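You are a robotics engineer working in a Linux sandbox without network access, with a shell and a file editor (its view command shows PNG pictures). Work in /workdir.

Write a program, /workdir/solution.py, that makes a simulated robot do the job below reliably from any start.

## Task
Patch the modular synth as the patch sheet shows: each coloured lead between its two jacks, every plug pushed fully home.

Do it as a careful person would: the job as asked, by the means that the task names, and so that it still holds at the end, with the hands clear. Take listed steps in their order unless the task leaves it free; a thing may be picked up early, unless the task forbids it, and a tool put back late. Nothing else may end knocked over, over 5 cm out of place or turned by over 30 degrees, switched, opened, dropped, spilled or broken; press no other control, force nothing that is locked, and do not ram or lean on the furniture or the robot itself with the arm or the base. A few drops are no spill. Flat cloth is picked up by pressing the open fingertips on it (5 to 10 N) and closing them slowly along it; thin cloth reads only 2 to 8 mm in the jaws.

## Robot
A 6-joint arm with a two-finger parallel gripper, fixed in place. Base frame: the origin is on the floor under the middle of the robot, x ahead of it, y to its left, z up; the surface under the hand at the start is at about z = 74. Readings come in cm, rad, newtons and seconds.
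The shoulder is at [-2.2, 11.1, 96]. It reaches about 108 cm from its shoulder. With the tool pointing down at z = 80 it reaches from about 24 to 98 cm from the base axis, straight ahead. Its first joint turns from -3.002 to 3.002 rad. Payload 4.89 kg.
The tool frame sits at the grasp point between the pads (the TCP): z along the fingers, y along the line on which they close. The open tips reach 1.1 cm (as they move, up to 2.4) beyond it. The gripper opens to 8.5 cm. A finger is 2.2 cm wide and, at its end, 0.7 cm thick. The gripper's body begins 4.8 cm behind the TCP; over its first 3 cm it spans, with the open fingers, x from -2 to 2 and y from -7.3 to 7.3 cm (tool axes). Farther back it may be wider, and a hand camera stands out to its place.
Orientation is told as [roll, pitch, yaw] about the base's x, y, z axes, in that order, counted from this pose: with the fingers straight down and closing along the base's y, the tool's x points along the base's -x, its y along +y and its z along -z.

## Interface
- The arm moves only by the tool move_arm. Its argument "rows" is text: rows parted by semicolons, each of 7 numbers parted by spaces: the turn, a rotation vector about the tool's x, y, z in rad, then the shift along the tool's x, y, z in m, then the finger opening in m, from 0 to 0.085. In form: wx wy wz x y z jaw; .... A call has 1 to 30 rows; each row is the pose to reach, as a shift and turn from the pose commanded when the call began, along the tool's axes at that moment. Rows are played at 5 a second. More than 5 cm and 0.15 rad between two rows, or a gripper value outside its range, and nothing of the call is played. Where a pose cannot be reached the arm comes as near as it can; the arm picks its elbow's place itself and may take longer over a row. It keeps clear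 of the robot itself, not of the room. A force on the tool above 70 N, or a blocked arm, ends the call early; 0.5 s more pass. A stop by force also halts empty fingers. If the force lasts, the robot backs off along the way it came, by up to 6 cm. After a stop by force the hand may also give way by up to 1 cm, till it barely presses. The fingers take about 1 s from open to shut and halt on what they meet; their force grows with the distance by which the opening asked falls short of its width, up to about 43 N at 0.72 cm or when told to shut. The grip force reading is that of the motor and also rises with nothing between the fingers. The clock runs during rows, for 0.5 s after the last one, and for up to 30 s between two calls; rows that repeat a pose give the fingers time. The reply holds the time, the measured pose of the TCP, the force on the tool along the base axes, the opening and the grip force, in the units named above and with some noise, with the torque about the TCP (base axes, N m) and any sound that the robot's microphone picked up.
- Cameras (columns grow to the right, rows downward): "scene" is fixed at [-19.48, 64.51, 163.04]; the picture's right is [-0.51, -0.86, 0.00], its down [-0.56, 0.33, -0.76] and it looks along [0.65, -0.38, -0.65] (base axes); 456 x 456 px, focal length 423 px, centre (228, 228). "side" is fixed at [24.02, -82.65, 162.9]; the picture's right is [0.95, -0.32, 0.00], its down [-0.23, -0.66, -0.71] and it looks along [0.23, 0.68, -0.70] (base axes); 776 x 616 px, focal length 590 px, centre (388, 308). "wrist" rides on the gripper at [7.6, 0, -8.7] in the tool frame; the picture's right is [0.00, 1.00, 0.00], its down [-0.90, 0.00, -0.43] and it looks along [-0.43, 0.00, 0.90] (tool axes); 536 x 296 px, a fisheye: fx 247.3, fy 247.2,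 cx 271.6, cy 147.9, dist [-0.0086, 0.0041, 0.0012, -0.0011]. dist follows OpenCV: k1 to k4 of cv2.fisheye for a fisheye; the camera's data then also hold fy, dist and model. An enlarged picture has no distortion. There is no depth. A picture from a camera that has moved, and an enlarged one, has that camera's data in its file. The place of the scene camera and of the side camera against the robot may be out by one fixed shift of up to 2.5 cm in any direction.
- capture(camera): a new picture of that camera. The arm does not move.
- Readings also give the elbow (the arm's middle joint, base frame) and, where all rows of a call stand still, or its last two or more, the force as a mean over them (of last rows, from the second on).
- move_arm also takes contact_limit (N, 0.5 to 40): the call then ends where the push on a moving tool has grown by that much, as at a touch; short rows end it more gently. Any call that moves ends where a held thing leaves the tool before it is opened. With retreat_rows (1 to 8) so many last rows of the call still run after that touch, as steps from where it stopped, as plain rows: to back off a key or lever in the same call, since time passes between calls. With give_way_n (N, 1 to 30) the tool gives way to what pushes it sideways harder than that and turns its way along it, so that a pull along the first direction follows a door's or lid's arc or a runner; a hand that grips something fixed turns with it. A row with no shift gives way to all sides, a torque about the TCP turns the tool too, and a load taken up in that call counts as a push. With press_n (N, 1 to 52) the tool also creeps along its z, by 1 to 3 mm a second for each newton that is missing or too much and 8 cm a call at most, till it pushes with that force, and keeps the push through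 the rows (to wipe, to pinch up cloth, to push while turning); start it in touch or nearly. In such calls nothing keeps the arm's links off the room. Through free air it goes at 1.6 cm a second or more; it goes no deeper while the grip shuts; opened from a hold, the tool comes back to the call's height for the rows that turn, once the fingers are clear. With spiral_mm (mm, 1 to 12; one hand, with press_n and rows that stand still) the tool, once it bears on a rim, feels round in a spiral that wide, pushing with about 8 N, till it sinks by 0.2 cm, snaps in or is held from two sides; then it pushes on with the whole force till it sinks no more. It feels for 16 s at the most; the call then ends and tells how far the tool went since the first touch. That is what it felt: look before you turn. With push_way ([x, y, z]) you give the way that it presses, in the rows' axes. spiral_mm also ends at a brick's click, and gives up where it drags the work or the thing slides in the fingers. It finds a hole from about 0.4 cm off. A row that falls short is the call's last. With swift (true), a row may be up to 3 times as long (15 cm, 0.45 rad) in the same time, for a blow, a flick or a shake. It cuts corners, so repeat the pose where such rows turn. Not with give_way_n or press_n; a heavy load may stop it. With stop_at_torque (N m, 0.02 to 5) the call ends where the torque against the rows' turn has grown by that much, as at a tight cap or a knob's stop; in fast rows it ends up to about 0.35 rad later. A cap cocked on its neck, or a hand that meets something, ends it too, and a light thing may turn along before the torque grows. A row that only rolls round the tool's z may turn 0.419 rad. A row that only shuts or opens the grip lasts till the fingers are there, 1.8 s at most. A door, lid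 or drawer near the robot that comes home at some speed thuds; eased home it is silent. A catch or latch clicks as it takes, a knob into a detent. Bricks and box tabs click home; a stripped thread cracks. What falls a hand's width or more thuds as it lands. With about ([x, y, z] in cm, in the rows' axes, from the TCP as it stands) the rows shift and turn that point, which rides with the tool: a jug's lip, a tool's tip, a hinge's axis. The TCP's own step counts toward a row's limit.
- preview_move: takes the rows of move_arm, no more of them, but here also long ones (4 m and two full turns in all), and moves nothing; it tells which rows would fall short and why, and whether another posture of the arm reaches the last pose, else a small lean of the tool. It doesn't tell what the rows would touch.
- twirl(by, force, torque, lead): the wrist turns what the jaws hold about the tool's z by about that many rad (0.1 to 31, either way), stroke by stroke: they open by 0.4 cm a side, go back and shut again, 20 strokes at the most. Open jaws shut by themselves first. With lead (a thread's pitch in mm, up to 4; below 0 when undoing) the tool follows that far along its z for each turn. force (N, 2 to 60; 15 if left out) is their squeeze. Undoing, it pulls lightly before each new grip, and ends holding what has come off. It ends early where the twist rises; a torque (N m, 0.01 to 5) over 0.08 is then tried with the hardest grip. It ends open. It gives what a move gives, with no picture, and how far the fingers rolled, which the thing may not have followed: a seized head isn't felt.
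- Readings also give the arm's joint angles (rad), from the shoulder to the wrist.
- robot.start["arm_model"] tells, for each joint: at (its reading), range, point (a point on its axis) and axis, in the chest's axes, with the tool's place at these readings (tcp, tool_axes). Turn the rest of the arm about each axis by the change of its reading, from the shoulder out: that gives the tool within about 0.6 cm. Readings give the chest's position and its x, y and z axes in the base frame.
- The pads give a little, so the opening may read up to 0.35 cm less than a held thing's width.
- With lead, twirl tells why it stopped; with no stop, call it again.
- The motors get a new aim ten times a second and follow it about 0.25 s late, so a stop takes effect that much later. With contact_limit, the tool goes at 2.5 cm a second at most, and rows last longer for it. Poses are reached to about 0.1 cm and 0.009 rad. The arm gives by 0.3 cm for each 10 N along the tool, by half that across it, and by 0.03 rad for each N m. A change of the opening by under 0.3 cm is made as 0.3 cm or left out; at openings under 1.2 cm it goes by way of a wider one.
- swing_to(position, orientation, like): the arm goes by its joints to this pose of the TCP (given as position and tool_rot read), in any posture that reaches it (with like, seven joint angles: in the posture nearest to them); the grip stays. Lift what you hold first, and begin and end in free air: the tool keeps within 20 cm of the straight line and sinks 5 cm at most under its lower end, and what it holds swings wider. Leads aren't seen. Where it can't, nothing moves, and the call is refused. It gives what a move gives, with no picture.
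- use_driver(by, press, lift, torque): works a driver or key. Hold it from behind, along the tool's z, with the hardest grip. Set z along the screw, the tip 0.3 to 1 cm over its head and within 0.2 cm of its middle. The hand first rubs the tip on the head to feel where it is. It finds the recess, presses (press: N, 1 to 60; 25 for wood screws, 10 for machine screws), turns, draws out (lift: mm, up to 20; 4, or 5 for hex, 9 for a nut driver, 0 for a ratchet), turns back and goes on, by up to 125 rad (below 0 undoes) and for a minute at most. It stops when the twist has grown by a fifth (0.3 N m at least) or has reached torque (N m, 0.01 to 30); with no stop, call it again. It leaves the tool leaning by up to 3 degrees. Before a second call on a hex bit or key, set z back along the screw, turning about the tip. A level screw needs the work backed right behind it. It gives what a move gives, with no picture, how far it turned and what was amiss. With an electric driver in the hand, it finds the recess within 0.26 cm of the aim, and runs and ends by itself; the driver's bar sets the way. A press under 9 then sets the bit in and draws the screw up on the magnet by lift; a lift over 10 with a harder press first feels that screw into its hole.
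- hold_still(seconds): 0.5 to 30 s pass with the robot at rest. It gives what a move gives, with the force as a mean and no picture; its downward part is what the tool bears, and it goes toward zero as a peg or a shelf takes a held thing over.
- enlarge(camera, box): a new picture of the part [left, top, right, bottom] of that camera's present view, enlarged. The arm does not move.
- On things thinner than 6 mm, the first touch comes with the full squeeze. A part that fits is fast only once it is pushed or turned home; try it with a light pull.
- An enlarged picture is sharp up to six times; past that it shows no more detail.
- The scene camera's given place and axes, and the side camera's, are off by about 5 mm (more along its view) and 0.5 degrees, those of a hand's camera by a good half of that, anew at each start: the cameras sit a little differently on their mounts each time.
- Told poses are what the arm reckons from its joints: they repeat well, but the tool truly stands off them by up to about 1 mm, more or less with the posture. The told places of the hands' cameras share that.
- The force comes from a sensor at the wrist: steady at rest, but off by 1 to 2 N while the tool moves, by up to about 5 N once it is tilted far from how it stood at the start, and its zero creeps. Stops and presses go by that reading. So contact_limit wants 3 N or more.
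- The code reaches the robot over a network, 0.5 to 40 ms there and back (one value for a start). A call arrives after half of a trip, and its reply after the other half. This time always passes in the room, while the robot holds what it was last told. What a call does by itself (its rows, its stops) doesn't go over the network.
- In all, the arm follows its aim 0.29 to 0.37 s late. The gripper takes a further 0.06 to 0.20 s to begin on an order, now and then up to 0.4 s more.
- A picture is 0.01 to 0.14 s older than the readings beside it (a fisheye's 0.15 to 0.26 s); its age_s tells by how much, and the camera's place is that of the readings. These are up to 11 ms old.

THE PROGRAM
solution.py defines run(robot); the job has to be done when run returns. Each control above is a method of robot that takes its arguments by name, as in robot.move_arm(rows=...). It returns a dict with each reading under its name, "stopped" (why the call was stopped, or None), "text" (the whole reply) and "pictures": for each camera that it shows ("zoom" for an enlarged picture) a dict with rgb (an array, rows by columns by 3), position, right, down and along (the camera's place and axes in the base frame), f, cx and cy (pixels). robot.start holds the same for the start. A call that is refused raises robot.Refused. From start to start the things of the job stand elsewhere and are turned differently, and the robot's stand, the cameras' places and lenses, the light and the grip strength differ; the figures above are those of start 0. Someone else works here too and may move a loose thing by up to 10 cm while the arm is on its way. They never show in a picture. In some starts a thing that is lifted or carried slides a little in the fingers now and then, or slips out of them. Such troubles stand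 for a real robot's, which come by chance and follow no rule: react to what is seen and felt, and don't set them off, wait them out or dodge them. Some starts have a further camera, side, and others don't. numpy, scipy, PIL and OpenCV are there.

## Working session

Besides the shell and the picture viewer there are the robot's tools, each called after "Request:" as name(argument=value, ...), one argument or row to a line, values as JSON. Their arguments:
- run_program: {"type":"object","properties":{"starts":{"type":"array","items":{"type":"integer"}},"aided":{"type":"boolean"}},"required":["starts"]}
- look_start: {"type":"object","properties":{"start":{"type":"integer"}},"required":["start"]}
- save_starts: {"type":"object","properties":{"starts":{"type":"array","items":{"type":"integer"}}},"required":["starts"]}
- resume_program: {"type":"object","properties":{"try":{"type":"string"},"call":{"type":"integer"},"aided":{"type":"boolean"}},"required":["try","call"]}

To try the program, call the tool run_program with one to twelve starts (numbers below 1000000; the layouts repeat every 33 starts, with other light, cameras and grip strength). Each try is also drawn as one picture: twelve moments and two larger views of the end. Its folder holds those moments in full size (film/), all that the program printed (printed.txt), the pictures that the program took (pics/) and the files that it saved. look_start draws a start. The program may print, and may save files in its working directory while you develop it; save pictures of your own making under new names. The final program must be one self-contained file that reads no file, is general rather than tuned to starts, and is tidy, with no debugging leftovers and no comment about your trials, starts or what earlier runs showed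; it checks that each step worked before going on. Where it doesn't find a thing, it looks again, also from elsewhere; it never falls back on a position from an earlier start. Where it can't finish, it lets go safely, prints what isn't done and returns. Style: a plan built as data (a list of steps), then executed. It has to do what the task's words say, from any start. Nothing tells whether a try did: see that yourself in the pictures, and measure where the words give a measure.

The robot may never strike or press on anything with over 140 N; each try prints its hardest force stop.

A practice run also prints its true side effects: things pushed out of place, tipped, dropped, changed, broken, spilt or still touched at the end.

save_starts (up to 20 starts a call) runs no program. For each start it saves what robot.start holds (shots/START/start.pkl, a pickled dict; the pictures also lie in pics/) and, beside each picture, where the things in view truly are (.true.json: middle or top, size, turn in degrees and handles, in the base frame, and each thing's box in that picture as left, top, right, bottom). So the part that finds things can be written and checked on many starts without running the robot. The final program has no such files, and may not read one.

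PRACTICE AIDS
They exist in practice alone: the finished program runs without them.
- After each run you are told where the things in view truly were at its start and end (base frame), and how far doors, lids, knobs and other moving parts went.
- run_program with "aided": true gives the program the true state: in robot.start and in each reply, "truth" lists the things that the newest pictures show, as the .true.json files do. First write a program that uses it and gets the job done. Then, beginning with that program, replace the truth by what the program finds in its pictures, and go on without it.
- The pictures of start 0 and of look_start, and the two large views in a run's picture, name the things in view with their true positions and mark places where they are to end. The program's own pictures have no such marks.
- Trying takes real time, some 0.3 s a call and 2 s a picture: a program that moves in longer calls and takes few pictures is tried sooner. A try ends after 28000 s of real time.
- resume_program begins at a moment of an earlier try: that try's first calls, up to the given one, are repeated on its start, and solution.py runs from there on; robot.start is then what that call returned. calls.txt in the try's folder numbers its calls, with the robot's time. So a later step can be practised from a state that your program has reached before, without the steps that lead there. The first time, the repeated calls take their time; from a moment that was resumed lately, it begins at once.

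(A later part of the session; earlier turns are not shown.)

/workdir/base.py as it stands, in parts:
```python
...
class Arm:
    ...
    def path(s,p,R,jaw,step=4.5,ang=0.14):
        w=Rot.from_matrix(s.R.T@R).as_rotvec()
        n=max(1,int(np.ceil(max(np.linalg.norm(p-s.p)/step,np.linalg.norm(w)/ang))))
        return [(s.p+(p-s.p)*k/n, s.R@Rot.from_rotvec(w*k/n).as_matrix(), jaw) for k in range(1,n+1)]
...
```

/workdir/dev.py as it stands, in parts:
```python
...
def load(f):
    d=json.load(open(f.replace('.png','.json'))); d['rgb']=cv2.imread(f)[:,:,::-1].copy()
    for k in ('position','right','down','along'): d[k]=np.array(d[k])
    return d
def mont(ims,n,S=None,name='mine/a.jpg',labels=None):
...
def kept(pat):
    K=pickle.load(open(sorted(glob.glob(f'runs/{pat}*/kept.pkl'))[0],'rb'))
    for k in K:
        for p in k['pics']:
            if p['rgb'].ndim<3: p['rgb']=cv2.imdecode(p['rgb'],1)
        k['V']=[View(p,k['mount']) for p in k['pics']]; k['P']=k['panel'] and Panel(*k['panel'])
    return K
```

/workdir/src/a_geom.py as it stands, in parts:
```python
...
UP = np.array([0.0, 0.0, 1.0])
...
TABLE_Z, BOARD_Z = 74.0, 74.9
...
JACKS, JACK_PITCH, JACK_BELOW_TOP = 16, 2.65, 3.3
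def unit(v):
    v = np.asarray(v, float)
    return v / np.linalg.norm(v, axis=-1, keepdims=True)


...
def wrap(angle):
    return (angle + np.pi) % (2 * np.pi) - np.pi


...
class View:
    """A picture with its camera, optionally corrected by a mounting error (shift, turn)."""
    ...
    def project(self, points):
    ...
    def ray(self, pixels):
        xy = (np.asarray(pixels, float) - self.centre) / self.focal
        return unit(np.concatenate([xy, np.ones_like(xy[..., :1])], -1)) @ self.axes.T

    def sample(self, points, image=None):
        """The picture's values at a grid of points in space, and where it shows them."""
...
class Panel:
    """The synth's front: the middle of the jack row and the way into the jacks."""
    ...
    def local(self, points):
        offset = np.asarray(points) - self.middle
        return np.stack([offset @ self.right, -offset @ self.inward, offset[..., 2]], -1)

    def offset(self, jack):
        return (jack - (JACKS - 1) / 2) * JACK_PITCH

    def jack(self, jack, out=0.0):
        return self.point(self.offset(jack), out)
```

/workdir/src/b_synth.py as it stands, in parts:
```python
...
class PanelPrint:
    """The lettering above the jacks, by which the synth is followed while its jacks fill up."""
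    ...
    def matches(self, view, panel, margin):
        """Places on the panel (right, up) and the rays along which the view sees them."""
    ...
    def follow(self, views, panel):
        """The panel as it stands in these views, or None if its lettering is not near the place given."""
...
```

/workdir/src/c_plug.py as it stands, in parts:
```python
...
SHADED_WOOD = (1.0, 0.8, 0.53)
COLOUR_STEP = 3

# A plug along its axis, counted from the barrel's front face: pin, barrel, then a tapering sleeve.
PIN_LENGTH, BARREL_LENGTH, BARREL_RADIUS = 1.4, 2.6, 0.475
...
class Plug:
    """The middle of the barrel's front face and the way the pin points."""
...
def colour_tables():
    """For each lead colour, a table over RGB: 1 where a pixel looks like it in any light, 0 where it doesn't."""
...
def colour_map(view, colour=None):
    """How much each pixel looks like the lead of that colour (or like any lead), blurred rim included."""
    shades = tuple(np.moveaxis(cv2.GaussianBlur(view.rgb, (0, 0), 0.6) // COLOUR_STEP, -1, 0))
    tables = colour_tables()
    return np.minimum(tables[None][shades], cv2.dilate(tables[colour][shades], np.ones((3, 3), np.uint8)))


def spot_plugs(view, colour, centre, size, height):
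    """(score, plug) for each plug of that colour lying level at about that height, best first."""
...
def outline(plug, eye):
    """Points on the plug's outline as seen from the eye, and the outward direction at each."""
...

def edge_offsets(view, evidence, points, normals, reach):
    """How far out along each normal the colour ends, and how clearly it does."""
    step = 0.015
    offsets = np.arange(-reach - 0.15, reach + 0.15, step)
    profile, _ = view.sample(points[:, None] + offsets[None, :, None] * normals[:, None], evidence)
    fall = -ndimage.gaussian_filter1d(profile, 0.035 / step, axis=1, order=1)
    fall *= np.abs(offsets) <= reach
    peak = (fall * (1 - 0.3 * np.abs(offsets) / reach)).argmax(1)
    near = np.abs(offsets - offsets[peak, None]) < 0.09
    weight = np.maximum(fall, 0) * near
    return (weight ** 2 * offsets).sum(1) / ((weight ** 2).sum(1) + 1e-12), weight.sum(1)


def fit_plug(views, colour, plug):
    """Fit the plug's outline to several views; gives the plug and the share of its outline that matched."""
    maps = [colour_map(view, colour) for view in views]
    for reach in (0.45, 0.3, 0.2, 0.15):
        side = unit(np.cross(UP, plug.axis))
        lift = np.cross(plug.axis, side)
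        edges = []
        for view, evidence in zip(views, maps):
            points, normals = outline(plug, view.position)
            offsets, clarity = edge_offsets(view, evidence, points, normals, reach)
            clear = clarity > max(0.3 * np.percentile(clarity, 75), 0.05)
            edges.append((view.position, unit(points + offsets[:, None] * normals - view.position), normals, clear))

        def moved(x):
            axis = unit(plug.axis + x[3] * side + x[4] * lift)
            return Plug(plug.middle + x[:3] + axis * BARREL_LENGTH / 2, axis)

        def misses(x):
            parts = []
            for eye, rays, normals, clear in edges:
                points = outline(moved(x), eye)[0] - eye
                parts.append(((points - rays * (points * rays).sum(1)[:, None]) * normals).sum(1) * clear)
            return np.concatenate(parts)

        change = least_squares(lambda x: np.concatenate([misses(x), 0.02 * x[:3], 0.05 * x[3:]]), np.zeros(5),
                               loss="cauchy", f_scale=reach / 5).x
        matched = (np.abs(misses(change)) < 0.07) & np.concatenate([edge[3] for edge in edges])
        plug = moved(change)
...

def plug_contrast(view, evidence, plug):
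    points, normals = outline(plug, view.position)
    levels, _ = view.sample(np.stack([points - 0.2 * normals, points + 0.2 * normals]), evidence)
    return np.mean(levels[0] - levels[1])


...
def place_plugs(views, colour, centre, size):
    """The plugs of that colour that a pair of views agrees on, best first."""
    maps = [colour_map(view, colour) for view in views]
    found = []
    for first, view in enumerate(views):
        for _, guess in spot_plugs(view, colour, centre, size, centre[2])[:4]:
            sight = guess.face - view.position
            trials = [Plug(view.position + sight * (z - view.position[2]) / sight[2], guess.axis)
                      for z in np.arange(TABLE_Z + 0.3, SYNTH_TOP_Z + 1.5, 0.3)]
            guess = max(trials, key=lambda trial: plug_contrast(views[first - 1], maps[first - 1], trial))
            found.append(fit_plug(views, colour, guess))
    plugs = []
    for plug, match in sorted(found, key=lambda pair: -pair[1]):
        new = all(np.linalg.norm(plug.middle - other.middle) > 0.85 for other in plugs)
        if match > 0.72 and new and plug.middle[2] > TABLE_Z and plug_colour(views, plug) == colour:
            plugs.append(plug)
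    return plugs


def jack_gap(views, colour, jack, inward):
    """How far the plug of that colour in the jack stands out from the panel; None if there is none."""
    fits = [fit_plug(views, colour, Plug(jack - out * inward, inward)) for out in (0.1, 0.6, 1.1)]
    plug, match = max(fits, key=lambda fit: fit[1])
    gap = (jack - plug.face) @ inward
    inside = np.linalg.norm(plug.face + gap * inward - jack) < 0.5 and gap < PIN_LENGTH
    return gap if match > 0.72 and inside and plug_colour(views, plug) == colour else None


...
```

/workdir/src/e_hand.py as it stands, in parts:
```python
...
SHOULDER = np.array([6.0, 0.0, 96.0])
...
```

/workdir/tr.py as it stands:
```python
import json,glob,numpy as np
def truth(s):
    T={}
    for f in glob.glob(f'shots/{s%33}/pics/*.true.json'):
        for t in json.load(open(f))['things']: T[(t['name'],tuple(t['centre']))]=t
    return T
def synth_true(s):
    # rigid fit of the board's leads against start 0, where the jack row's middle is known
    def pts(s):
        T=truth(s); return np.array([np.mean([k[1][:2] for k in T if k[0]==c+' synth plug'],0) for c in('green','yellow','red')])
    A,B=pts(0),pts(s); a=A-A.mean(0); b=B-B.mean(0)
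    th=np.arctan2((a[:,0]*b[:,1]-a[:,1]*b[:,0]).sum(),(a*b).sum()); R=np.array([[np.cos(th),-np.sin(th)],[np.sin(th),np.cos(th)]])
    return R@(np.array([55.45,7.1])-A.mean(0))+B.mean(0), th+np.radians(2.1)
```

View /workdir/mine/a.jpg

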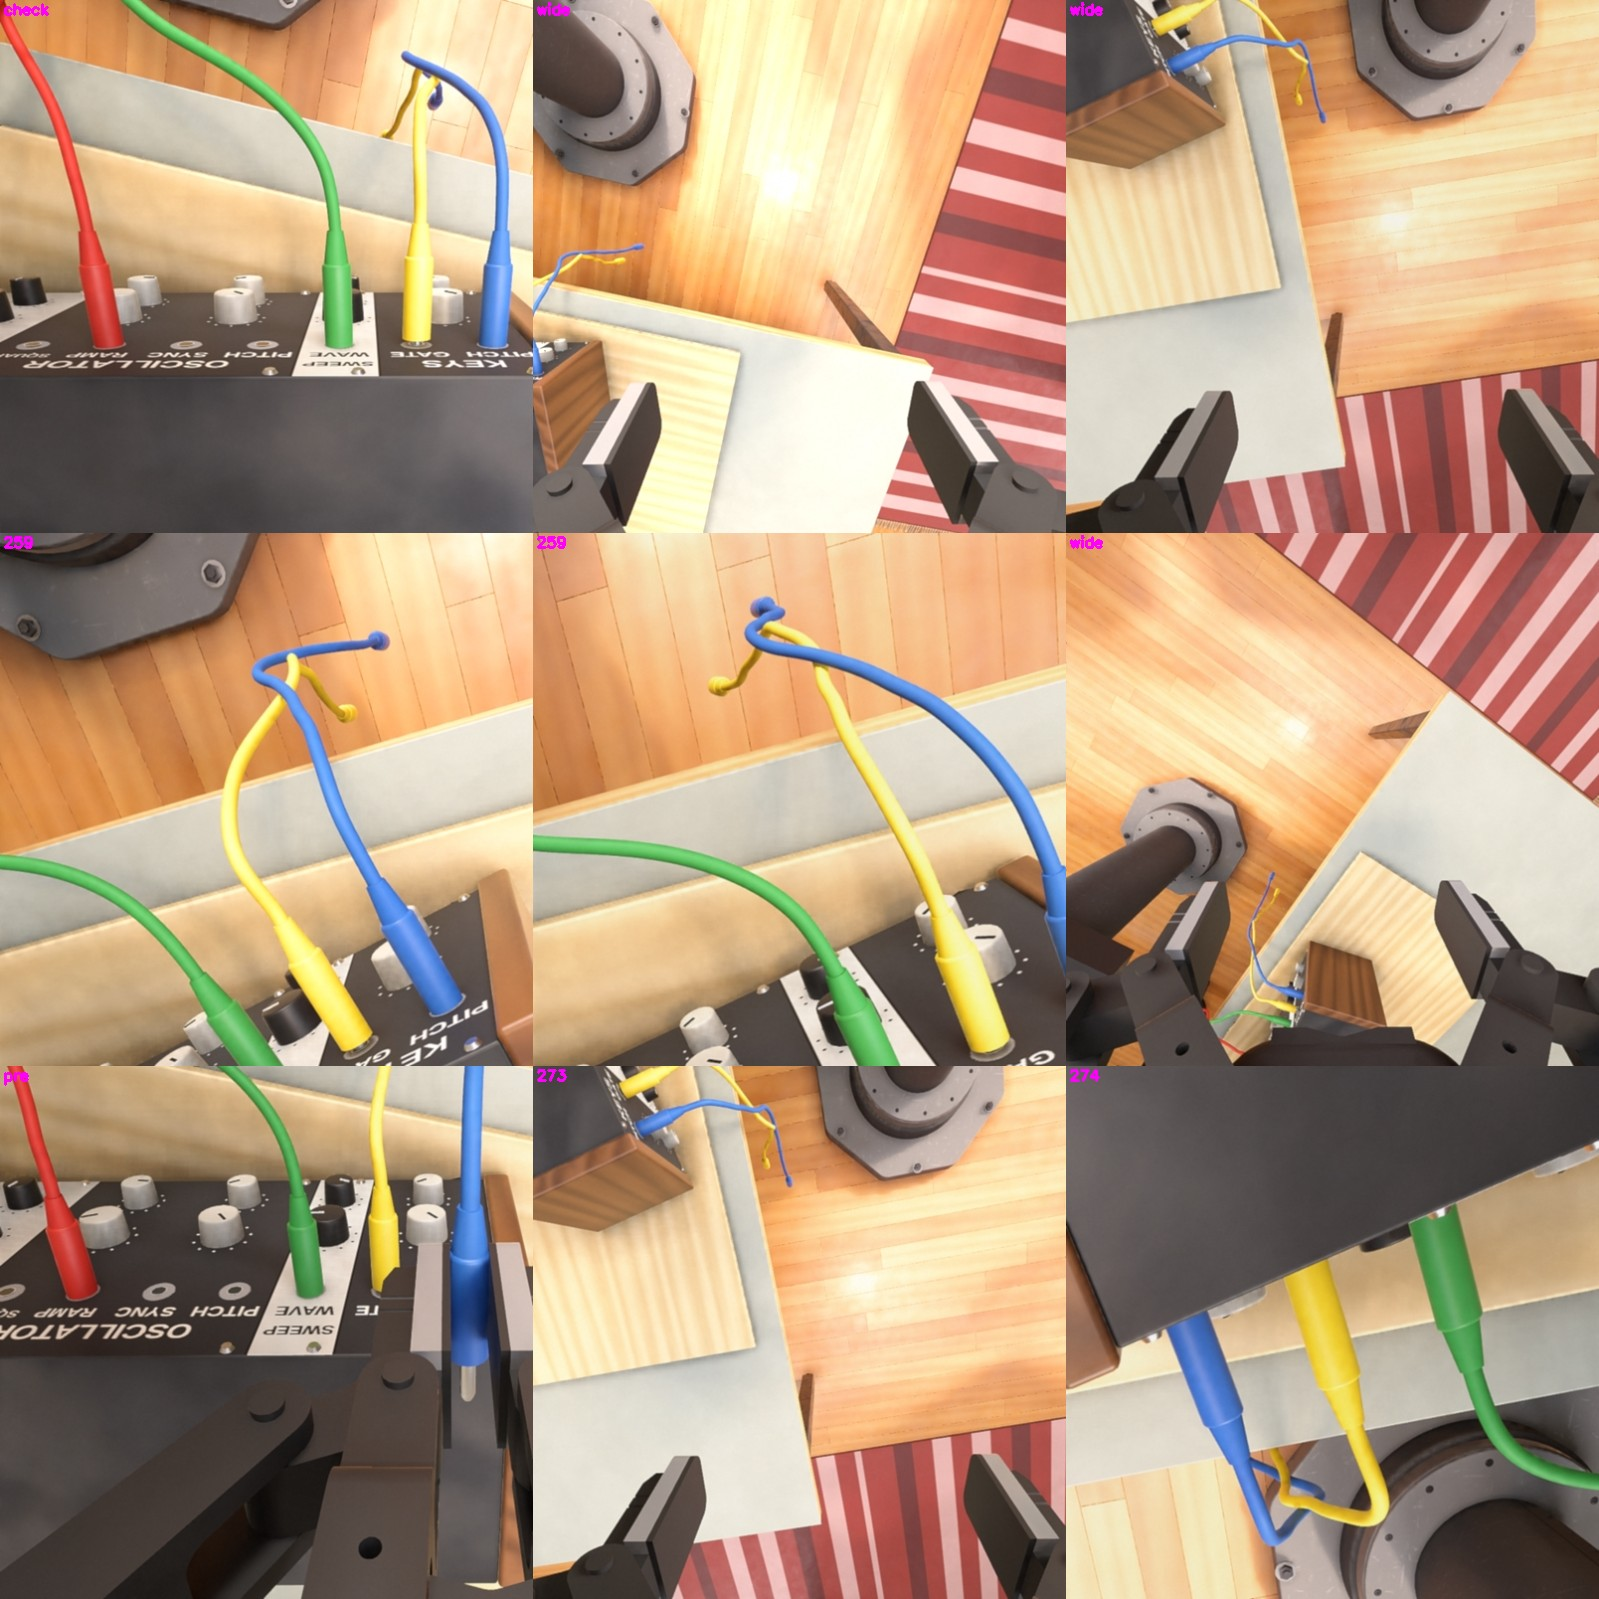

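```bash
cd /workdir; for s in 2 5 18; do echo == $s; grep -E '^(TROUBLE|FAILED)' runs/014_start$s/log.txt | cut -c1-130 | sort | uniq -c; grep -E '^slip' runs/014_start$s/log.txt | tr '\n' ' ' | sed 's/slip //g' | cut -c1-900; echo; done; grep -E '^(press|GAP (13|11))' runs/014_start5/log.txt | cut -c1-220 | head -40
```

```text
== 2
      1 FAILED blue plug home in jack 1 from the left row 1 steps farther than a row can; nothing moved
      3 FAILED blue plug home in jack 4 from the left no plug is home in it
      1 FAILED blue plug home in jack 4 from the left row 1 steps farther than a row can; nothing moved
      1 FAILED green plug home in jack 3 from the left row 1 steps farther than a row can; nothing moved
      1 FAILED green plug home in jack 9 from the left row 1 steps farther than a row can; nothing moved
      1 FAILED orange plug home in jack 10 from the left row 1 steps farther than a row can; nothing moved
      2 FAILED orange plug home in jack 13 from the left row 1 steps farther than a row can; nothing moved
      2 FAILED pink plug home in jack 15 from the left row 1 steps farther than a row can; nothing moved
      2 FAILED pink plug home in jack 16 from the left row 1 steps farther than a row can; nothing moved
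      2 FAILED purple plug home in jack 12 from the left row 1 steps farther than a row can; nothing moved
      2 FAILED purple plug home in jack 14 from the left row 1 steps farther than a row can; nothing moved
      1 FAILED red plug home in jack 6 from the left row 1 steps farther than a row can; nothing moved
      1 FAILED red plug home in jack 8 from the left row 1 steps farther than a row can; nothing moved
      2 FAILED yellow plug home in jack 11 from the left no plug is home in it
      2 FAILED yellow plug home in jack 11 from the left row 1 steps farther than a row can; nothing moved
      1 FAILED yellow plug home in jack 2 from the left row 1 steps farther than a row can; nothing moved
      2 TROUBLE green 8 the green plug is no longer where it was seen
      2 TROUBLE orange 12 the orange plug is no longer where it was seen
      5 TROUBLE yellow 1 the yellow plug is no longer where it was seen
      1 TROUBLE yellow 10 stopped in row 21: the held thing left the tool; the commanded pose is now the measured one
      3 TROUBLE yellow 10 stopped in row 4: the held thing left the tool; the commanded pose is now the measured one
     11 TROUBLE yellow 10 the yellow lead cannot be reached
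[0.10 0.01] -0.53 2 [0.06 0.00] -0.82 2 [0.08 0.02] 0.25 2 [0.08 0.01] -0.50 2 [0.03 0.00] -0.41 2 [0.07 0.00] -0.44 2 [-0.02 -0.01] -0.32 2 [0.08 0.03] 1.33 2 [0.03 0.00] -0.41 2 [0.05 0.00] -0.44 2 [-0.02 -0.00] 0.04 2 [0.03 0.00] -0.41 2 [0.02 -0.01] -0.76 2 [0.06 0.00] -0.81 2 [0.02 -0.01] -0.76 2 [-0.01 -0.01] -0.34 2 [0.05 0.00] -0.43 2 [-0.05 -0.02] -0.64 2 [0.08 0.03] 1.36 2 [0.03 -0.05] -3.58 2 [0.01 -0.00] -0.38 2 [0.06 0.00] -0.82 2 [0.01 -0.00] -0.37 2 [-0.01 -0.03] -1.76 2 [0.04 -0.00] -0.78 2 [-0.01 -0.07] -4.17 2 [0.02 -0.01] -0.75 2 [-0.02 -0.03] -2.10 2 [0.06 0.01] -0.46 2 [0.06 0.00] -0.81 2 [0.02 -0.01] -0.76 2 [0.08 -0.01] -1.58 2 [0.01 -0.01] -0.73 2 [0.04 0.01] 0.30 2 

== 5
      4 FAILED blue plug home in jack 1 from the left no plug is home in it
      4 FAILED blue plug home in jack 4 from the left no plug is home in it
      4 FAILED green plug home in jack 9 from the left no plug is home in it
      4 FAILED orange plug home in jack 10 from the left no plug is home in it
      4 FAILED orange plug home in jack 13 from the left no plug is home in it
      3 FAILED purple plug home in jack 14 from the left no plug is home in it
      2 FAILED yellow plug home in jack 11 from the left no plug is home in it
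      2 FAILED yellow plug home in jack 2 from the left no plug is home in it
     28 TROUBLE blue 0 the blue plug is no longer where it was seen
     28 TROUBLE blue 3 the blue plug is no longer where it was seen
     25 TROUBLE green 8 the green plug is no longer where it was seen
     28 TROUBLE orange 12 the orange lead cannot be reached
     28 TROUBLE orange 9 the orange lead cannot be reached
      3 TROUBLE purple 13 the purple plug is no longer where it was seen
     14 TROUBLE yellow 1 the yellow plug is no longer where it was seen
      1 TROUBLE yellow 10 the fingers did not close on the cable
     13 TROUBLE yellow 10 the yellow plug is no longer where it was seen
[-0.09 -0.02] 0.15 2 [-0.10 -0.03] -0.56 2 [0.04 -0.00] -0.79 2 [-0.10 -0.02] 0.18 2 [0.01 -0.01] -0.73 2 [-0.01 0.02] 0.78 2 [-0.04 -0.01] -0.29 2 [0.04 0.03] 1.38 2 [-0.01 0.00] 0.38 2 [0.01 0.01] 0.35 2 [-0.01 0.03] 1.20 2 [0.01 -0.00] -0.37 2 

== 18
      4 FAILED green plug home in jack 9 from the left no plug is home in it
      4 FAILED orange plug home in jack 10 from the left no plug is home in it
      3 FAILED orange plug home in jack 13 from the left no plug is home in it
      4 FAILED yellow plug home in jack 11 from the left no plug is home in it
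      4 FAILED yellow plug home in jack 2 from the left no plug is home in it
      1 TROUBLE blue 0 the blue plug is no longer where it was seen
     28 TROUBLE green 8 the green plug is no longer where it was seen
      1 TROUBLE orange 12 the fingers did not close on the cable
      2 TROUBLE pink 14 the pink plug is no longer where it was seen
      1 TROUBLE purple 11 the purple plug is no longer where it was seen
      3 TROUBLE purple 13 the purple plug is no longer where it was seen
     28 TROUBLE yellow 1 the yellow lead was not found
     28 TROUBLE yellow 10 the yellow lead was not found
[-0.19 -0.03] 1.06 2 [-0.19 -0.02] 1.41 2 [-0.02 -0.00] 0.03 2 [-0.14 -0.05] -1.17 2 [-0.09 -0.02] 0.15 2 [-0.04 -0.01] -0.01 2 [0.03 0.01] 0.68 2 [0.06 0.02] 0.68 2 [-0.06 -0.03] -1.36 2 [-0.07 -0.02] -0.23 2 [-0.10 -0.01] 0.53 2 [-0.14 -0.02] 0.97 2 [-0.11 -0.01] 0.91 2 [-0.03 -0.01] 0.06 2 [-0.08 -0.01] 0.50 2 [-0.09 -0.01] 0.88 2 [-0.10 -0.01] 0.53 2 [-0.07 -0.00] 0.85 2 [-0.16 -0.01] 1.72 2 [-0.01 0.01] 0.73 2 [-0.11 -0.02] 0.56 2 [-0.03 -0.01] 0.06 2 [-0.03 -0.01] 0.07 2 [-0.09 -0.02] 0.16 2 [-0.04 -0.01] -0.28 2 [-0.05 -0.01] 0.10 2 [-0.06 -0.02] -0.26 2 [-0.02 -0.00] 0.03 2 [-0.03 -0.00] 0.41 2 [0.07 0.01] -0.12 2 [-0.02 0.01] 1.11 2 [0.10 0.01] -0.53 2 [0.07 0.01] -0.12 2 [0.05 0.01] -0.09 2 [0.09 0.02] 0.20 2 [0.02 0.00] -0.03 2 [0.02 0.00] -0.03 2 [0.04 0.01] 0.29 2 

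press 15 0.64:0,4.4,0 0.63:-2,7.8,0 0.57:-2,11.1,0 0.53:-0,12.6,1 0.45:-1,15.1,2 0.12:1,10.3,1 0.11:1,13.6,2 0.01:1,16.9,3 -0.11:1,14.7,1 -0.25:2,14.0,-0 -0.37:2,14.2,0 -0.37:2,14.0,0 -0.47:2,14.6,-0
press 15 0.31:1,4.4,3 0.30:-1,6.8,2 0.30:-1,11.3,2 0.11:-0,10.7,2 -0.07:-1,10.8,1 -0.08:-1,12.5,1 -0.20:0,13.1,1 -0.27:1,11.8,-1 -0.36:1,13.1,1 -0.40:1,14.0,1 -0.48:1,13.9,1
press 14 0.63:0,4.3,1 0.63:0,8.2,2 0.58:1,10.9,3 0.52:-1,13.2,3 0.40:-0,16.4,2 0.25:-0,16.4,1 0.09:-0,15.3,1 0.04:1,14.7,-1 -0.07:1,15.6,0 -0.21:2,14.4,-1 -0.30:1,15.5,0 -0.45:1,15.3,0
press 14 0.17:0,4.8,0 0.17:0,9.1,1 0.10:-1,14.8,2 0.07:-1,15.2,0 -0.02:0,15.3,-0 -0.09:1,15.5,0 -0.24:-0,14.8,1 -0.30:1,15.5,1 -0.39:1,15.6,1 -0.45:1,15.4,0
GAP 13 [14 0.02]
GAP 13 [14 0.00]
GAP 13 [14 0.01]
press 13 0.67:1,3.6,1 0.57:1,5.5,1 0.48:1,7.3,2 0.26:2,6.5,1 0.16:1,6.4,2 0.02:1,7.1,-0 0.02:-0,11.8,2
GAP 13 [13 0.07] [14 0.01]
press 13 0.07:1,4.2,0 0.07:1,4.4,1 0.05:1,8.2,1 0.05:-0,11.3,1
GAP 13 [13 0.09] [14 0.02]
press 13 0.09:1,4.1,1 0.07:1,8.5,1 0.07:1,8.6,1 0.07:1,13.0,2
GAP 13 [13 0.08] [14 0.02]
press 13 0.09:1,3.6,1 0.08:1,8.0,2 0.08:-1,10.9,2
GAP 13 [13 0.08] [14 0.01]
press 11 0.64:2,3.6,1 0.55:1,5.7,1 0.42:-0,8.4,1 0.36:-1,10.2,1 0.23:1,9.5,1 0.02:-0,9.7,0 -0.04:1,8.7,-0 -0.05:-0,10.4,0 -0.05:-1,15.2,2
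GAP 11 [11 -0.02]
press 5 0.65:0,4.1,1 0.55:0,6.2,2 0.48:-0,8.1,2 0.40:1,9.8,3 0.23:0,9.7,-1 0.08:-0,9.9,-1 0.02:1,10.9,1 -0.06:1,10.7,-0 -0.07:-0,14.6,0
press 7 0.68:1,4.5,0 0.60:1,6.7,1 0.50:1,8.5,1 0.43:2,11.2,1 0.25:1,9.6,1 0.05:0,9.6,1 0.00:0,9.7,0 0.00:-0,11.7,1 -0.02:0,15.1,1
press 2 0.59:2,4.5,1 0.51:2,7.1,2 0.47:2,8.6,2 0.42:1,11.1,3 0.35:2,13.4,2 0.10:1,10.5,0 -0.05:1,10.9,0 -0.08:-0,13.1,1 -0.10:1,15.3,1 -0.11:0,17.8,2
press 1 0.68:2,4.1,1 0.60:2,6.5,2 0.51:2,8.2,2 0.36:2,9.8,2 0.23:0,9.8,2 0.12:1,9.8,-0 0.03:0,12.8,0 0.03:0,15.8,1
press 2 0.66:1,4.1,1 0.59:1,7.3,1 0.51:2,10.3,2 0.43:1,12.5,0 0.39:0,13.9,0 0.10:1,10.3,-1 -0.01:0,11.0,-0 -0.02:0,14.4,0 -0.13:-0,15.7,1 -0.25:-0,16.2,2 -0.27:-1,16.9,1 -0.39:-0,15.7,1 -0.41:-1,17.4,1
press 2 0.68:3,2.2,1 0.62:2,7.8,1 0.58:2,9.1,1 0.51:1,10.9,1 0.42:1,13.4,-0 0.19:0,10.7,0 0.04:1,11.0,-0 0.00:1,14.7,0 -0.01:1,16.2,0 -0.08:0,17.0,0
press 10 0.71:1,4.4,0 0.62:1,8.3,1 0.58:0,10.4,1 0.55:1,12.4,2 0.49:1,14.9,2 0.33:0,16.2,2 0.19:0,16.4,1 0.03:-0,16.2,0 -0.02:-1,19.6,1 -0.03:-1,21.1,1
press 13 0.05:2,5.6,0 0.05:1,8.5,1 0.04:-1,11.7,1
GAP 13 [13 0.08] [14 0.02]
press 13 0.08:0,4.4,1 0.07:0,9.3,1 0.07:-0,14.0,2
GAP 13 [13 0.09] [14 0.03]
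press 13 0.08:2,5.4,1 0.08:2,5.6,1 0.08:0,8.6,1 0.07:-0,13.4,2
GAP 13 [13 0.09] [14 0.02]
press 13 0.09:1,4.9,0 0.08:1,9.7,1 0.08:-1,12.7,1 0.07:0,14.6,1 0.07:-1,17.3,2
GAP 13 [13 0.07] [14 -0.00]
press 13 0.07:-1,6.9,1 0.06:-1,7.6,1 0.06:-2,12.5,2
GAP 13 [13 0.07] [14 0.00]
press 13 0.07:-0,4.5,1 0.06:-2,7.7,1 0.06:-0,9.6,1
GAP 13 [13 0.09] [14 0.02]
press 13 0.08:-0,4.5,1 0.08:-2,7.5,1 0.07:-2,11.9,2
GAP 13 [13 0.08] [14 0.01]
press 2 0.70:1,4.1,1 0.65:1,6.7,2 0.55:1,9.3,2 0.51:2,12.0,2 0.42:1,14.0,3 0.12:1,10.1,0 0.03:1,12.4,1 0.03:1,12.5,1 0.01:1,15.4,2 -0.05:1,17.2,2 -0.07:0,16.3,0 -0.26:-1,14.5,-1 -0.29:-1,15.5,-1 -0.37:-1,16.5,0 -0.56:-3,
press 13 0.08:1,4.3,2 0.07:1,9.0,2 0.06:-1,12.2,2
```

```bash
cd /workdir; cat g3.py | head -40; grep -E '^orange' runs/014_start5/log.txt | head -3; python3 - <<'E'
exec(open('dev.py').read())
K=kept('014_start5')
idx=[i for i,k in enumerate(K) if k['name']=='cableorange']; i=idx[0]
P=K[i]['P']; print(P.middle,np.degrees(P.yaw),P.local(SHOULDER))
ch=[j for j,k in enumerate(K) if k['name']=='check' and abs(P.local(k['V'][0].position)[0]-P.offset(13))<4.5]
print(ch[:12])
c=ch[9]
mont([K[4]['V'][0].rgb,*[v.rgb for v in K[i]['V']],*[v.rgb for v in K[c]['V']]],3)
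for v in K[i]['V']: print(P.local(v.position))
E
```

```text
exec(open('c4.py').read().split("if __name__")[0])
def stretch(position, axes):
    a=axes[:,2]; P5=position-24.2*a-[6,0,96]; r=np.hypot(*P5[:2]); q1=bearing(P5)-np.arcsin(13.3/r)
    n=heading(q1+np.pi/2); u=unit(np.cross(a,n)); P4=P5-10*u-13.3*n
    return np.linalg.norm(P4)
for s in range(33):
    m,y=synth_true(s); panel=Panel([*m,84.7],y); o=f'{s} r{np.hypot(*m):.0f} b{np.degrees(bearing(m)-y):.0f} '
    TP=true_plugs(s,panel)
    for i in range(0,len(TP),2):
        res=[]
        for c,P,d in TP[i:i+2]:
            L=[l for l in range(-40,61,5) if stretch(P+UP*2,tool_axes(bearing(d),np.radians(l)))<80.8]
            res.append(min(L,key=abs) if L else 99)
        if any(res): o+=f' {c[:3]}{res}@{np.hypot(*(P[:2]-[6,0])):.0f},{np.degrees(wrist_turn(P,bearing(d))):.0f}'
    print(o)
orange [[62.45 -3.51 -10.52] [32.91 -0.56]] [[58.90 -1.25 -10.57] [32.79 -0.36]]
orange [[62.42 -3.56 -10.56] [32.45 -1.36]] [[58.85 -1.21 -10.41] [32.64 -0.33]]
orange [[62.35 -3.34 -10.14] [31.92 -2.91]] [[58.85 -1.04 -10.04] [32.67 -0.84]]
[60.44014077 48.4827553  84.73854764] 50.27429817376867 [-10.88466269  72.08211017  11.26145236]
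[23, 28, 33, 39, 40, 41, 42, 48, 101, 106, 111, 116]
[47.14108736  3.1580355  23.99998722]
[56.3490491  12.18238815 23.94260115]
[44.66734289 14.97344351 29.50665112]
```

View /workdir/mine/a.jpg

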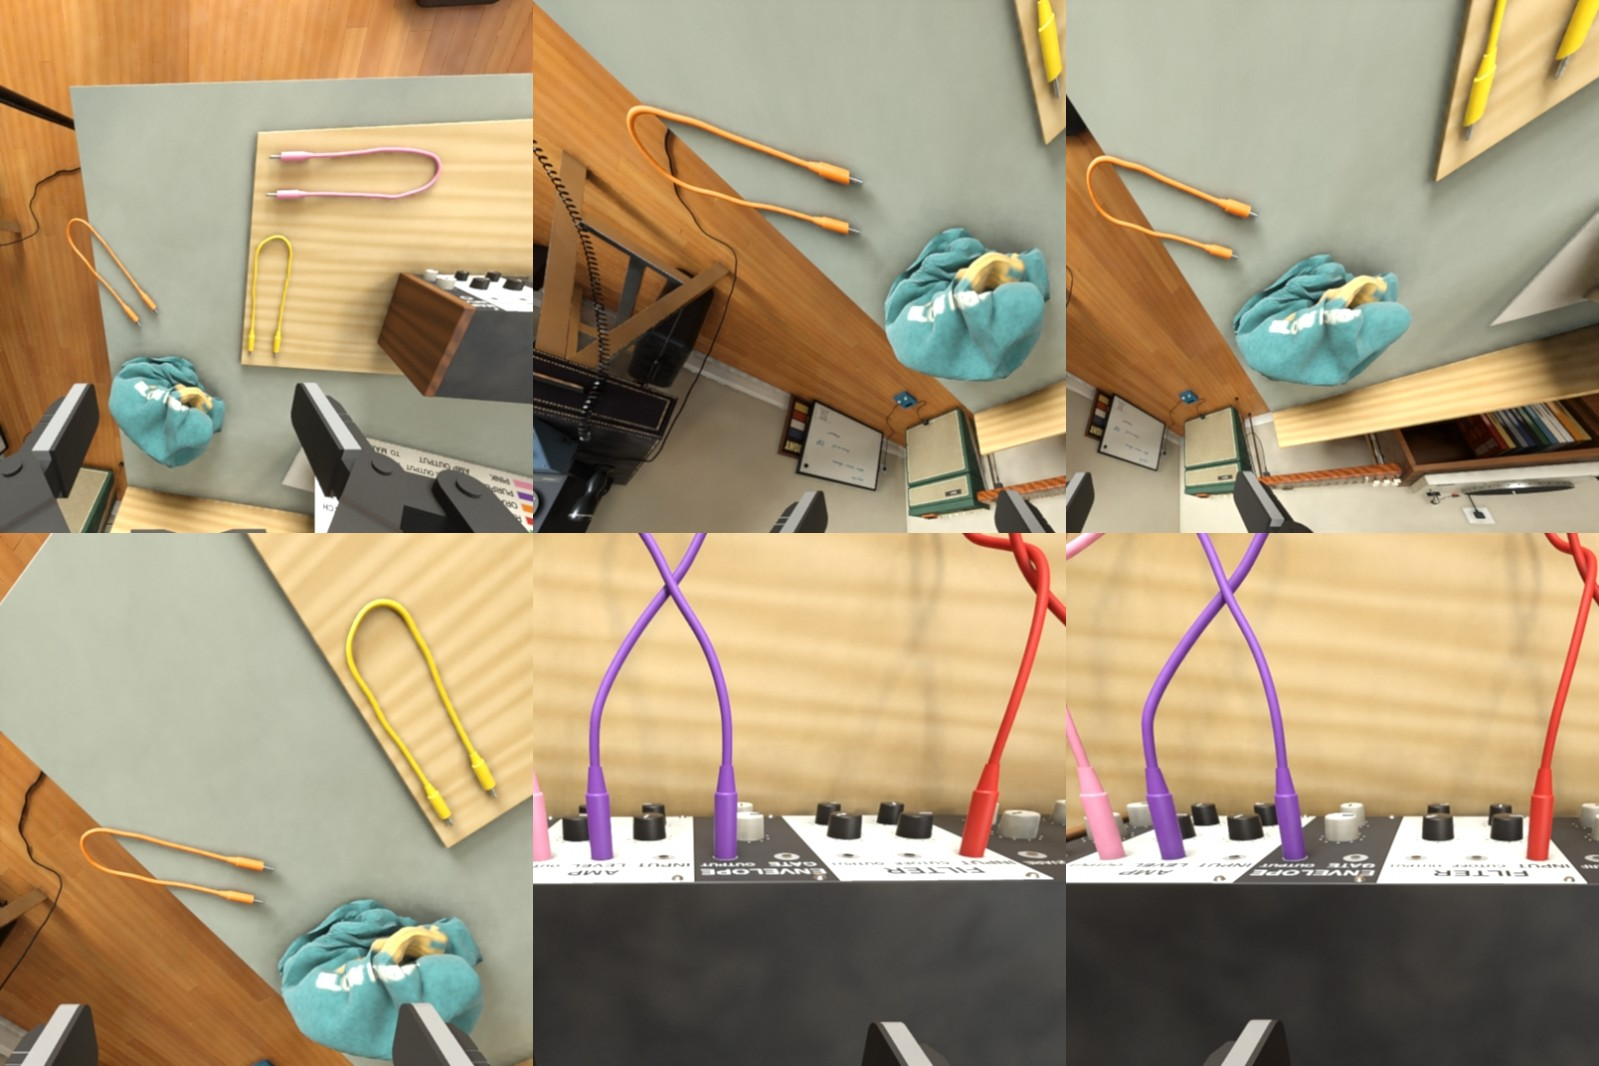

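```bash
cd /workdir; python3 - <<'E'
import re
s=open('src/c_plug.py').read()
a=s.index('def edge_offsets'); b=s.index('def plug_contrast')
s=s[:a]+'''def edge_offsets(view, evidence, points, normals, reach):
    """How far out along each normal the sharp edge lies that the colour ends at, and whether there is one."""
    step = 0.015
    offsets = np.arange(-reach - 0.2, reach + 0.2, step)
    probes = points[:, None] + offsets[None, :, None] * normals[:, None]
    tints = view.sample(probes)[0] @ CONTRASTS

    def slope(profile, blur):
        return ndimage.gaussian_filter1d(profile, blur / step, axis=1, order=1) * blur / step * np.sqrt(2 * np.pi)

    fine, coarse = (np.linalg.norm(slope(tints, blur), axis=2) for blur in (0.035, 0.1))
    sharp = np.maximum(fine - 0.35 * coarse, 0)
    ending = np.maximum(-slope(view.sample(probes, evidence)[0], 0.06), 0)
    strength = sharp / (sharp + 15) * (0.4 + ending) * (np.abs(offsets) <= reach)
    peak = (strength * (1 - 0.3 * np.abs(offsets) / reach)).argmax(1)
    weight = (sharp * (np.abs(offsets - offsets[peak, None]) < 0.08)) ** 3
    return (weight * offsets).sum(1) / (weight.sum(1) + 1e-12), strength.max(1) > 0.1


def fit_plug(views, colour, plug):
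    """Fit the plug's outline to several views; gives the plug and, for each view, the share of it that matched."""
    maps = [colour_map(view, colour) for view in views]
    for reach in (0.45, 0.3, 0.2, 0.15):
        side = unit(np.cross(UP, plug.axis))
        lift = np.cross(plug.axis, side)
        edges = []
        for view, evidence in zip(views, maps):
            points, normals = outline(plug, view.position)
            offsets, clear = edge_offsets(view, evidence, points, normals, reach)
            edges.append((view.position, unit(points + offsets[:, None] * normals - view.position), normals, clear))

        def moved(x):
            axis = unit(plug.axis + x[3] * side + x[4] * lift)
            return Plug(plug.middle + x[:3] + axis * BARREL_LENGTH / 2, axis)

        def misses(x):
            parts = []
            for eye, rays, normals, clear in edges:
                points = outline(moved(x), eye)[0] - eye
                parts.append(((points - rays * (points * rays).sum(1)[:, None]) * normals).sum(1) * clear)
            return np.array(parts)

        change = least_squares(lambda x: np.append(misses(x), x * [0.02, 0.02, 0.02, 0.05, 0.05]), np.zeros(5),
                               loss="cauchy", f_scale=reach / 5).x
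        matched = (np.abs(misses(change)) < 0.06) & [edge[3] for edge in edges]
        plug = moved(change)
    return plug, matched.mean(1)


'''+s[b:]
s=s.replace("COLOUR_STEP = 3\n","COLOUR_STEP = 3\nCONTRASTS = np.array([[1.5, 0.0, 0.15], [-1.5, 1.0, 0.15], [0.0, -1.0, 0.15]])\n")
s=s.replace("found.append(fit_plug(views, colour, guess))","plug, matches = fit_plug(views, colour, guess)\n            found.append((plug, matches.mean()))")
s=s.replace("    plug, match = max(fits, key=lambda fit: fit[1])\n","    plug, matches = max(fits, key=lambda fit: fit[1].mean())\n    match = matches.mean()\n")
open('src/c_plug.py','w').write(s)
E
cat > t1.py <<'E'
exec(open('dev.py').read())
import time
from multiprocessing import Pool
O={}
for f in sorted(glob.glob('src_old14/[abc]*.py')): exec(open(f).read(),O)
S=pickle.load(open('mine/set.pkl','rb'))
def views(it): return [View(dict(p,rgb=cv2.imdecode(p['rgb'],1)),it['mount']) for p in it['pics']]
def centre(V):
    A=np.zeros((3,3));b=np.zeros(3)
    r=V[0].ray(np.array(V[0].rgb.shape[1::-1])/2); return V[0].position+r*(BOARD_Z-V[0].position[2])/r[2]
SHEET={'blue': [0, 3], 'yellow': [1, 10], 'green': [2, 8], 'red': [5, 7], 'orange': [9, 12], 'purple': [11, 13], 'pink': [14, 15]}
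def near(n):
    it=S['near'][n]; V=views(it); c=it['name'][4:]; P=Panel(*it['panel']); out=[]
    for fn in ((O['place_plugs'],) if OLD else ())+(place_plugs,):
        out.append(np.array([[*P.local(p.middle),np.degrees(wrap(p.yaw-P.yaw)),np.degrees(p.rise)] for p in fn(V,c,centre(V),16)]).reshape(-1,5))
    return out
def check(n):
    it=S['check'][n]; V=views(it); P=Panel(*it['panel'])
    key=it['run']
    if key not in LET:
        return []
    P=LET[key].follow(V,P)
    if P is None: return []
    mid=round(P.local((V[0].position+V[1].position)/2)[0]/JACK_PITCH+7.5); out=[]
    for c,ends in SHEET.items():
        for j in ends:
            if abs(j-mid)<=1: out.append((j,O['jack_gap'](V,c,P.jack(j),P.inward),jack_gap(V,c,P.jack(j),P.inward)))
    return out
if __name__=='__main__':
    colour_tables(); O['colour_tables']()
    if sys.argv[1]=='near':
        import os
        OLD=not os.path.exists('mine/near_old.pkl')
        with Pool(2) as p: R=p.map(near,range(len(S['near'])))
        if OLD: pickle.dump([r[0] for r in R],open('mine/near_old.pkl','wb'))
        old=pickle.load(open('mine/near_old.pkl','rb')); D=[]; lost=[];gained=[]
        for n,(a,r) in enumerate(zip(old,R)):
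            b=r[-1]; it=S['near'][n]
            for p in a:
                d=[q-p for q in b if np.linalg.norm((q-p)[:3])<0.7]
                if d: D.append(d[0])
                else: lost.append(f"{n}:{it['run'][4:]}{it['name'][4:7]}{np.round(p,1).tolist()}")
            for q in b:
                if not any(np.linalg.norm((q-p)[:3])<0.7 for p in a): gained.append(f"{n}:{it['run'][4:]}{it['name'][4:7]}{np.round(q,1).tolist()}")
        D=np.array(D); print(len(D),np.round(D.mean(0),2),np.round(D.std(0),2))
        for X in (old,[r[-1] for r in R]):
            A=np.vstack(X); A=A[(np.abs(A[:,2]+9.33)<0.4)&(np.abs(A[:,4])<8)]; print('flat',len(A),np.round(A[:,[2,4]].mean(0),2),np.round(A[:,[2,4]].std(0),3))
        print('lost',len(lost),*lost[:25]); print('gained',len(gained),*gained[:45])
    else:
        LET={}
        for run in ['012_start2','014_start2','014_start5','014_start18']:
            if not glob.glob(f'mine/let{run}.pkl'):
                k=[k for k in kept(run) if k['name']=='ref'][0]; pickle.dump(PanelPrint(k['V'],k['P']).image,open(f'mine/let{run}.pkl','wb'))
            L=PanelPrint.__new__(PanelPrint); L.image=pickle.load(open(f'mine/let{run}.pkl','rb')); LET[run]=L
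        with Pool(2) as p: R=p.map(check,range(len(S['check'])))
        T={}
        for n,r in enumerate(R):
            for j,a,b in r:
                if (a is None)!=(b is None): print('differs',n,S['check'][n]['run'],j,a,b)
                elif a is not None: T.setdefault((S['check'][n]['run'],j),[]).append((a,b))
        for k,v in sorted(T.items()): v=np.array(v); print(k[0][:3]+k[0][9:],k[1],len(v),np.round(np.median(v,0),2),np.round(v.min(0),2),np.round(v.max(0),2))
E
time python3 t1.py near; time python3 t1.py check
```

```text
111 [ 0.    0.01  0.01 -0.06 -0.16] [0.01 0.01 0.04 0.22 0.83]
flat 78 [-9.33  0.24] [0.069 0.937]
flat 95 [-9.31  0.05] [0.095 0.774]
lost 3 26:start2yel[-17.2, 1.7, 0.0, -0.0, -0.7] 47:start2blu[-19.9, 1.7, 0.1, 1.1, 6.6] 117:start18pin[38.8, 9.8, -10.1, -86.8, -9.6]
gained 20 27:start2yel[-35.2, 11.9, -9.3, 79.7, 0.1] 88:start5yel[37.6, -8.6, -9.3, -3.4, -0.3] 90:start5yel[37.5, -8.7, -9.4, -3.2, -0.2] 108:start5yel[37.5, -8.7, -9.3, -3.3, -0.0] 151:start18ora[33.1, 8.7, -8.9, -69.3, 2.6] 152:start18ora[33.1, 8.7, -9.0, -69.3, 2.1] 153:start18yel[40.8, -1.9, -9.2, -35.7, -0.0] 161:start18yel[40.3, -1.8, -7.7, -32.1, 16.3] 169:start18ora[32.4, 10.0, -8.9, -71.1, 1.5] 186:start18yel[36.3, -0.8, -7.6, -39.4, 15.4] 199:start18yel[36.3, 0.3, -9.3, -49.4, 0.6] 200:start18yel[39.7, 2.7, -9.2, -42.5, -0.5] 206:start18ora[30.6, 7.1, -10.3, -51.7, 0.8] 208:start18ora[34.7, 7.2, -9.0, -69.9, 3.7] 220:start18yel[39.1, 3.4, -9.4, -49.3, 0.4] 225:start18yel[38.4, 6.2, -9.2, -50.4, 0.3] 236:start18ora[33.1, 11.0, -9.0, -73.3, -4.6] 242:start18yel[38.1, 6.8, -9.3, -55.8, -0.0] 244:start18yel[38.1, 6.8, -9.3, -55.8, -0.3] 246:start18yel[35.7, 3.8, -9.3, -56.6, -0.6]
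0122 0 1 [-0.02 -0.01] [-0.02 -0.01] [-0.02 -0.01]
0122 1 2 [0.37 0.43] [0.35 0.41] [0.39 0.44]
0122 2 3 [0.03 0.06] [0.03 0.05] [0.04 0.06]
0122 3 1 [0.07 0.09] [0.07 0.09] [0.07 0.09]
0122 5 1 [0.07 0.11] [0.07 0.11] [0.07 0.11]
0122 7 2 [-0.03 -0.01] [-0.04 -0.03] [-0.01  0.01]
0122 8 2 [0.1  0.11] [0.1  0.11] [0.11 0.11]
0122 9 1 [0.15 0.17] [0.15 0.17] [0.15 0.17]
0122 11 2 [-0.02  0.01] [-0.04  0.01] [-0.01  0.02]
0122 12 1 [0.11 0.13] [0.11 0.13] [0.11 0.13]
0122 13 2 [0.26 0.27] [0.24 0.25] [0.28 0.3 ]
0122 14 2 [0.39 0.4 ] [0.39 0.4 ] [0.39 0.41]
0122 15 2 [0.25 0.3 ] [0.24 0.29] [0.26 0.32]
01418 0 2 [-0.03 -0.02] [-0.06 -0.04] [-0.01 -0.  ]
01418 2 16 [0.02 0.02] [-0.03 -0.03] [0.04 0.04]
01418 3 4 [0.02 0.02] [-0.02 -0.01] [0.04 0.03]
01418 5 3 [-0.01  0.01] [-0.03  0.01] [-0.    0.02]
01418 7 14 [0.01 0.02] [-0.01  0.01] [0.03 0.04]
01418 11 11 [0.01 0.02] [-0.03 -0.03] [0.03 0.03]
01418 12 9 [0.49 0.46] [ 0.05 -0.02] [1.03 0.98]
01418 13 12 [0.01 0.02] [-0.02 -0.02] [0.07 0.03]
01418 14 8 [-0.    0.03] [-0.12  0.01] [0.04 0.05]
01418 15 6 [ 0.01 -0.02] [-0.01 -0.04] [0.02 0.01]
0142 0 4 [0.01 0.  ] [-0.01 -0.02] [0.02 0.01]
0142 1 7 [0.15 0.2 ] [-0.04 -0.02] [0.37 0.42]
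0142 2 18 [-0.01 -0.01] [-0.06 -0.06] [0.02 0.02]
0142 5 3 [-0.02 -0.01] [-0.04 -0.02] [-0.    0.01]
0142 7 7 [-0.01  0.  ] [-0.03 -0.02] [0.   0.02]
0142 8 4 [0.03 0.01] [ 0.01 -0.01] [0.03 0.01]
0142 9 2 [-0.01 -0.02] [-0.02 -0.02] [-0.   -0.01]
0142 11 7 [-0.02  0.  ] [-0.07 -0.03] [0.   0.03]
0142 13 4 [0.   0.01] [-0.02 -0.02] [0.04 0.04]
0142 14 3 [-0.01 -0.01] [-0.03 -0.03] [0.01 0.01]
0142 15 3 [-0.11 -0.  ] [-0.17 -0.02] [-0.1   0.01]
0145 1 1 [-0.   -0.03] [-0.   -0.03] [-0.   -0.03]
0145 2 4 [0.02 0.  ] [-0.   -0.02] [0.03 0.01]
0145 5 1 [0.01 0.02] [0.01 0.02] [0.01 0.02]
0145 7 2 [0.03 0.03] [0.03 0.02] [0.04 0.03]
0145 11 9 [-0.02 -0.  ] [-0.03 -0.02] [0.02 0.04]
0145 13 6 [0.08 0.02] [ 0.03 -0.02] [0.09 0.03]
0145 14 10 [0.02 0.  ] [ 0.   -0.01] [0.17 0.21]
0145 15 5 [-0.02 -0.02] [-0.04 -0.02] [0.3  0.36]
real	2m37.571s
user	5m5.246s
sys	0m0.462s

real	2m48.968s
user	4m49.255s
sys	0m3.654s
```

```bash
cd /workdir; cat > t2.py <<'E'
exec(open('t1.py').read().split("if __name__")[0])
OLD=False
def f(n):
    it=S['near'][n]; V=views(it); c=it['name'][4:]
    ps=place_plugs(V,c,centre(V),16); im=V[0].rgb.copy()
    for p in ps:
        for u in V[0].project(outline(p,V[0].position)[0]): cv2.circle(im,tuple(np.round(u).astype(int)),2,(0,0,255),-1)
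    g=spot_plugs(V[0],c,centre(V),16,BOARD_Z)
    return im,f"{n} {c[:3]} {len(ps)} {g[0][0] if g else 0:.2f}"
colour_tables()
N=[n for n,it in enumerate(S['near']) if it['run']=='014_start18' and it['name'][4:] in('yellow','orange')]
N=[int(a) for a in sys.argv[1:]] or N[:48]
with Pool(2) as p: R=p.map(f,N)
mont([r[0] for r in R],8 if len(R)>16 else 4,labels=[r[1] for r in R])
E
python3 t2.py
```

```text
(no output)
```

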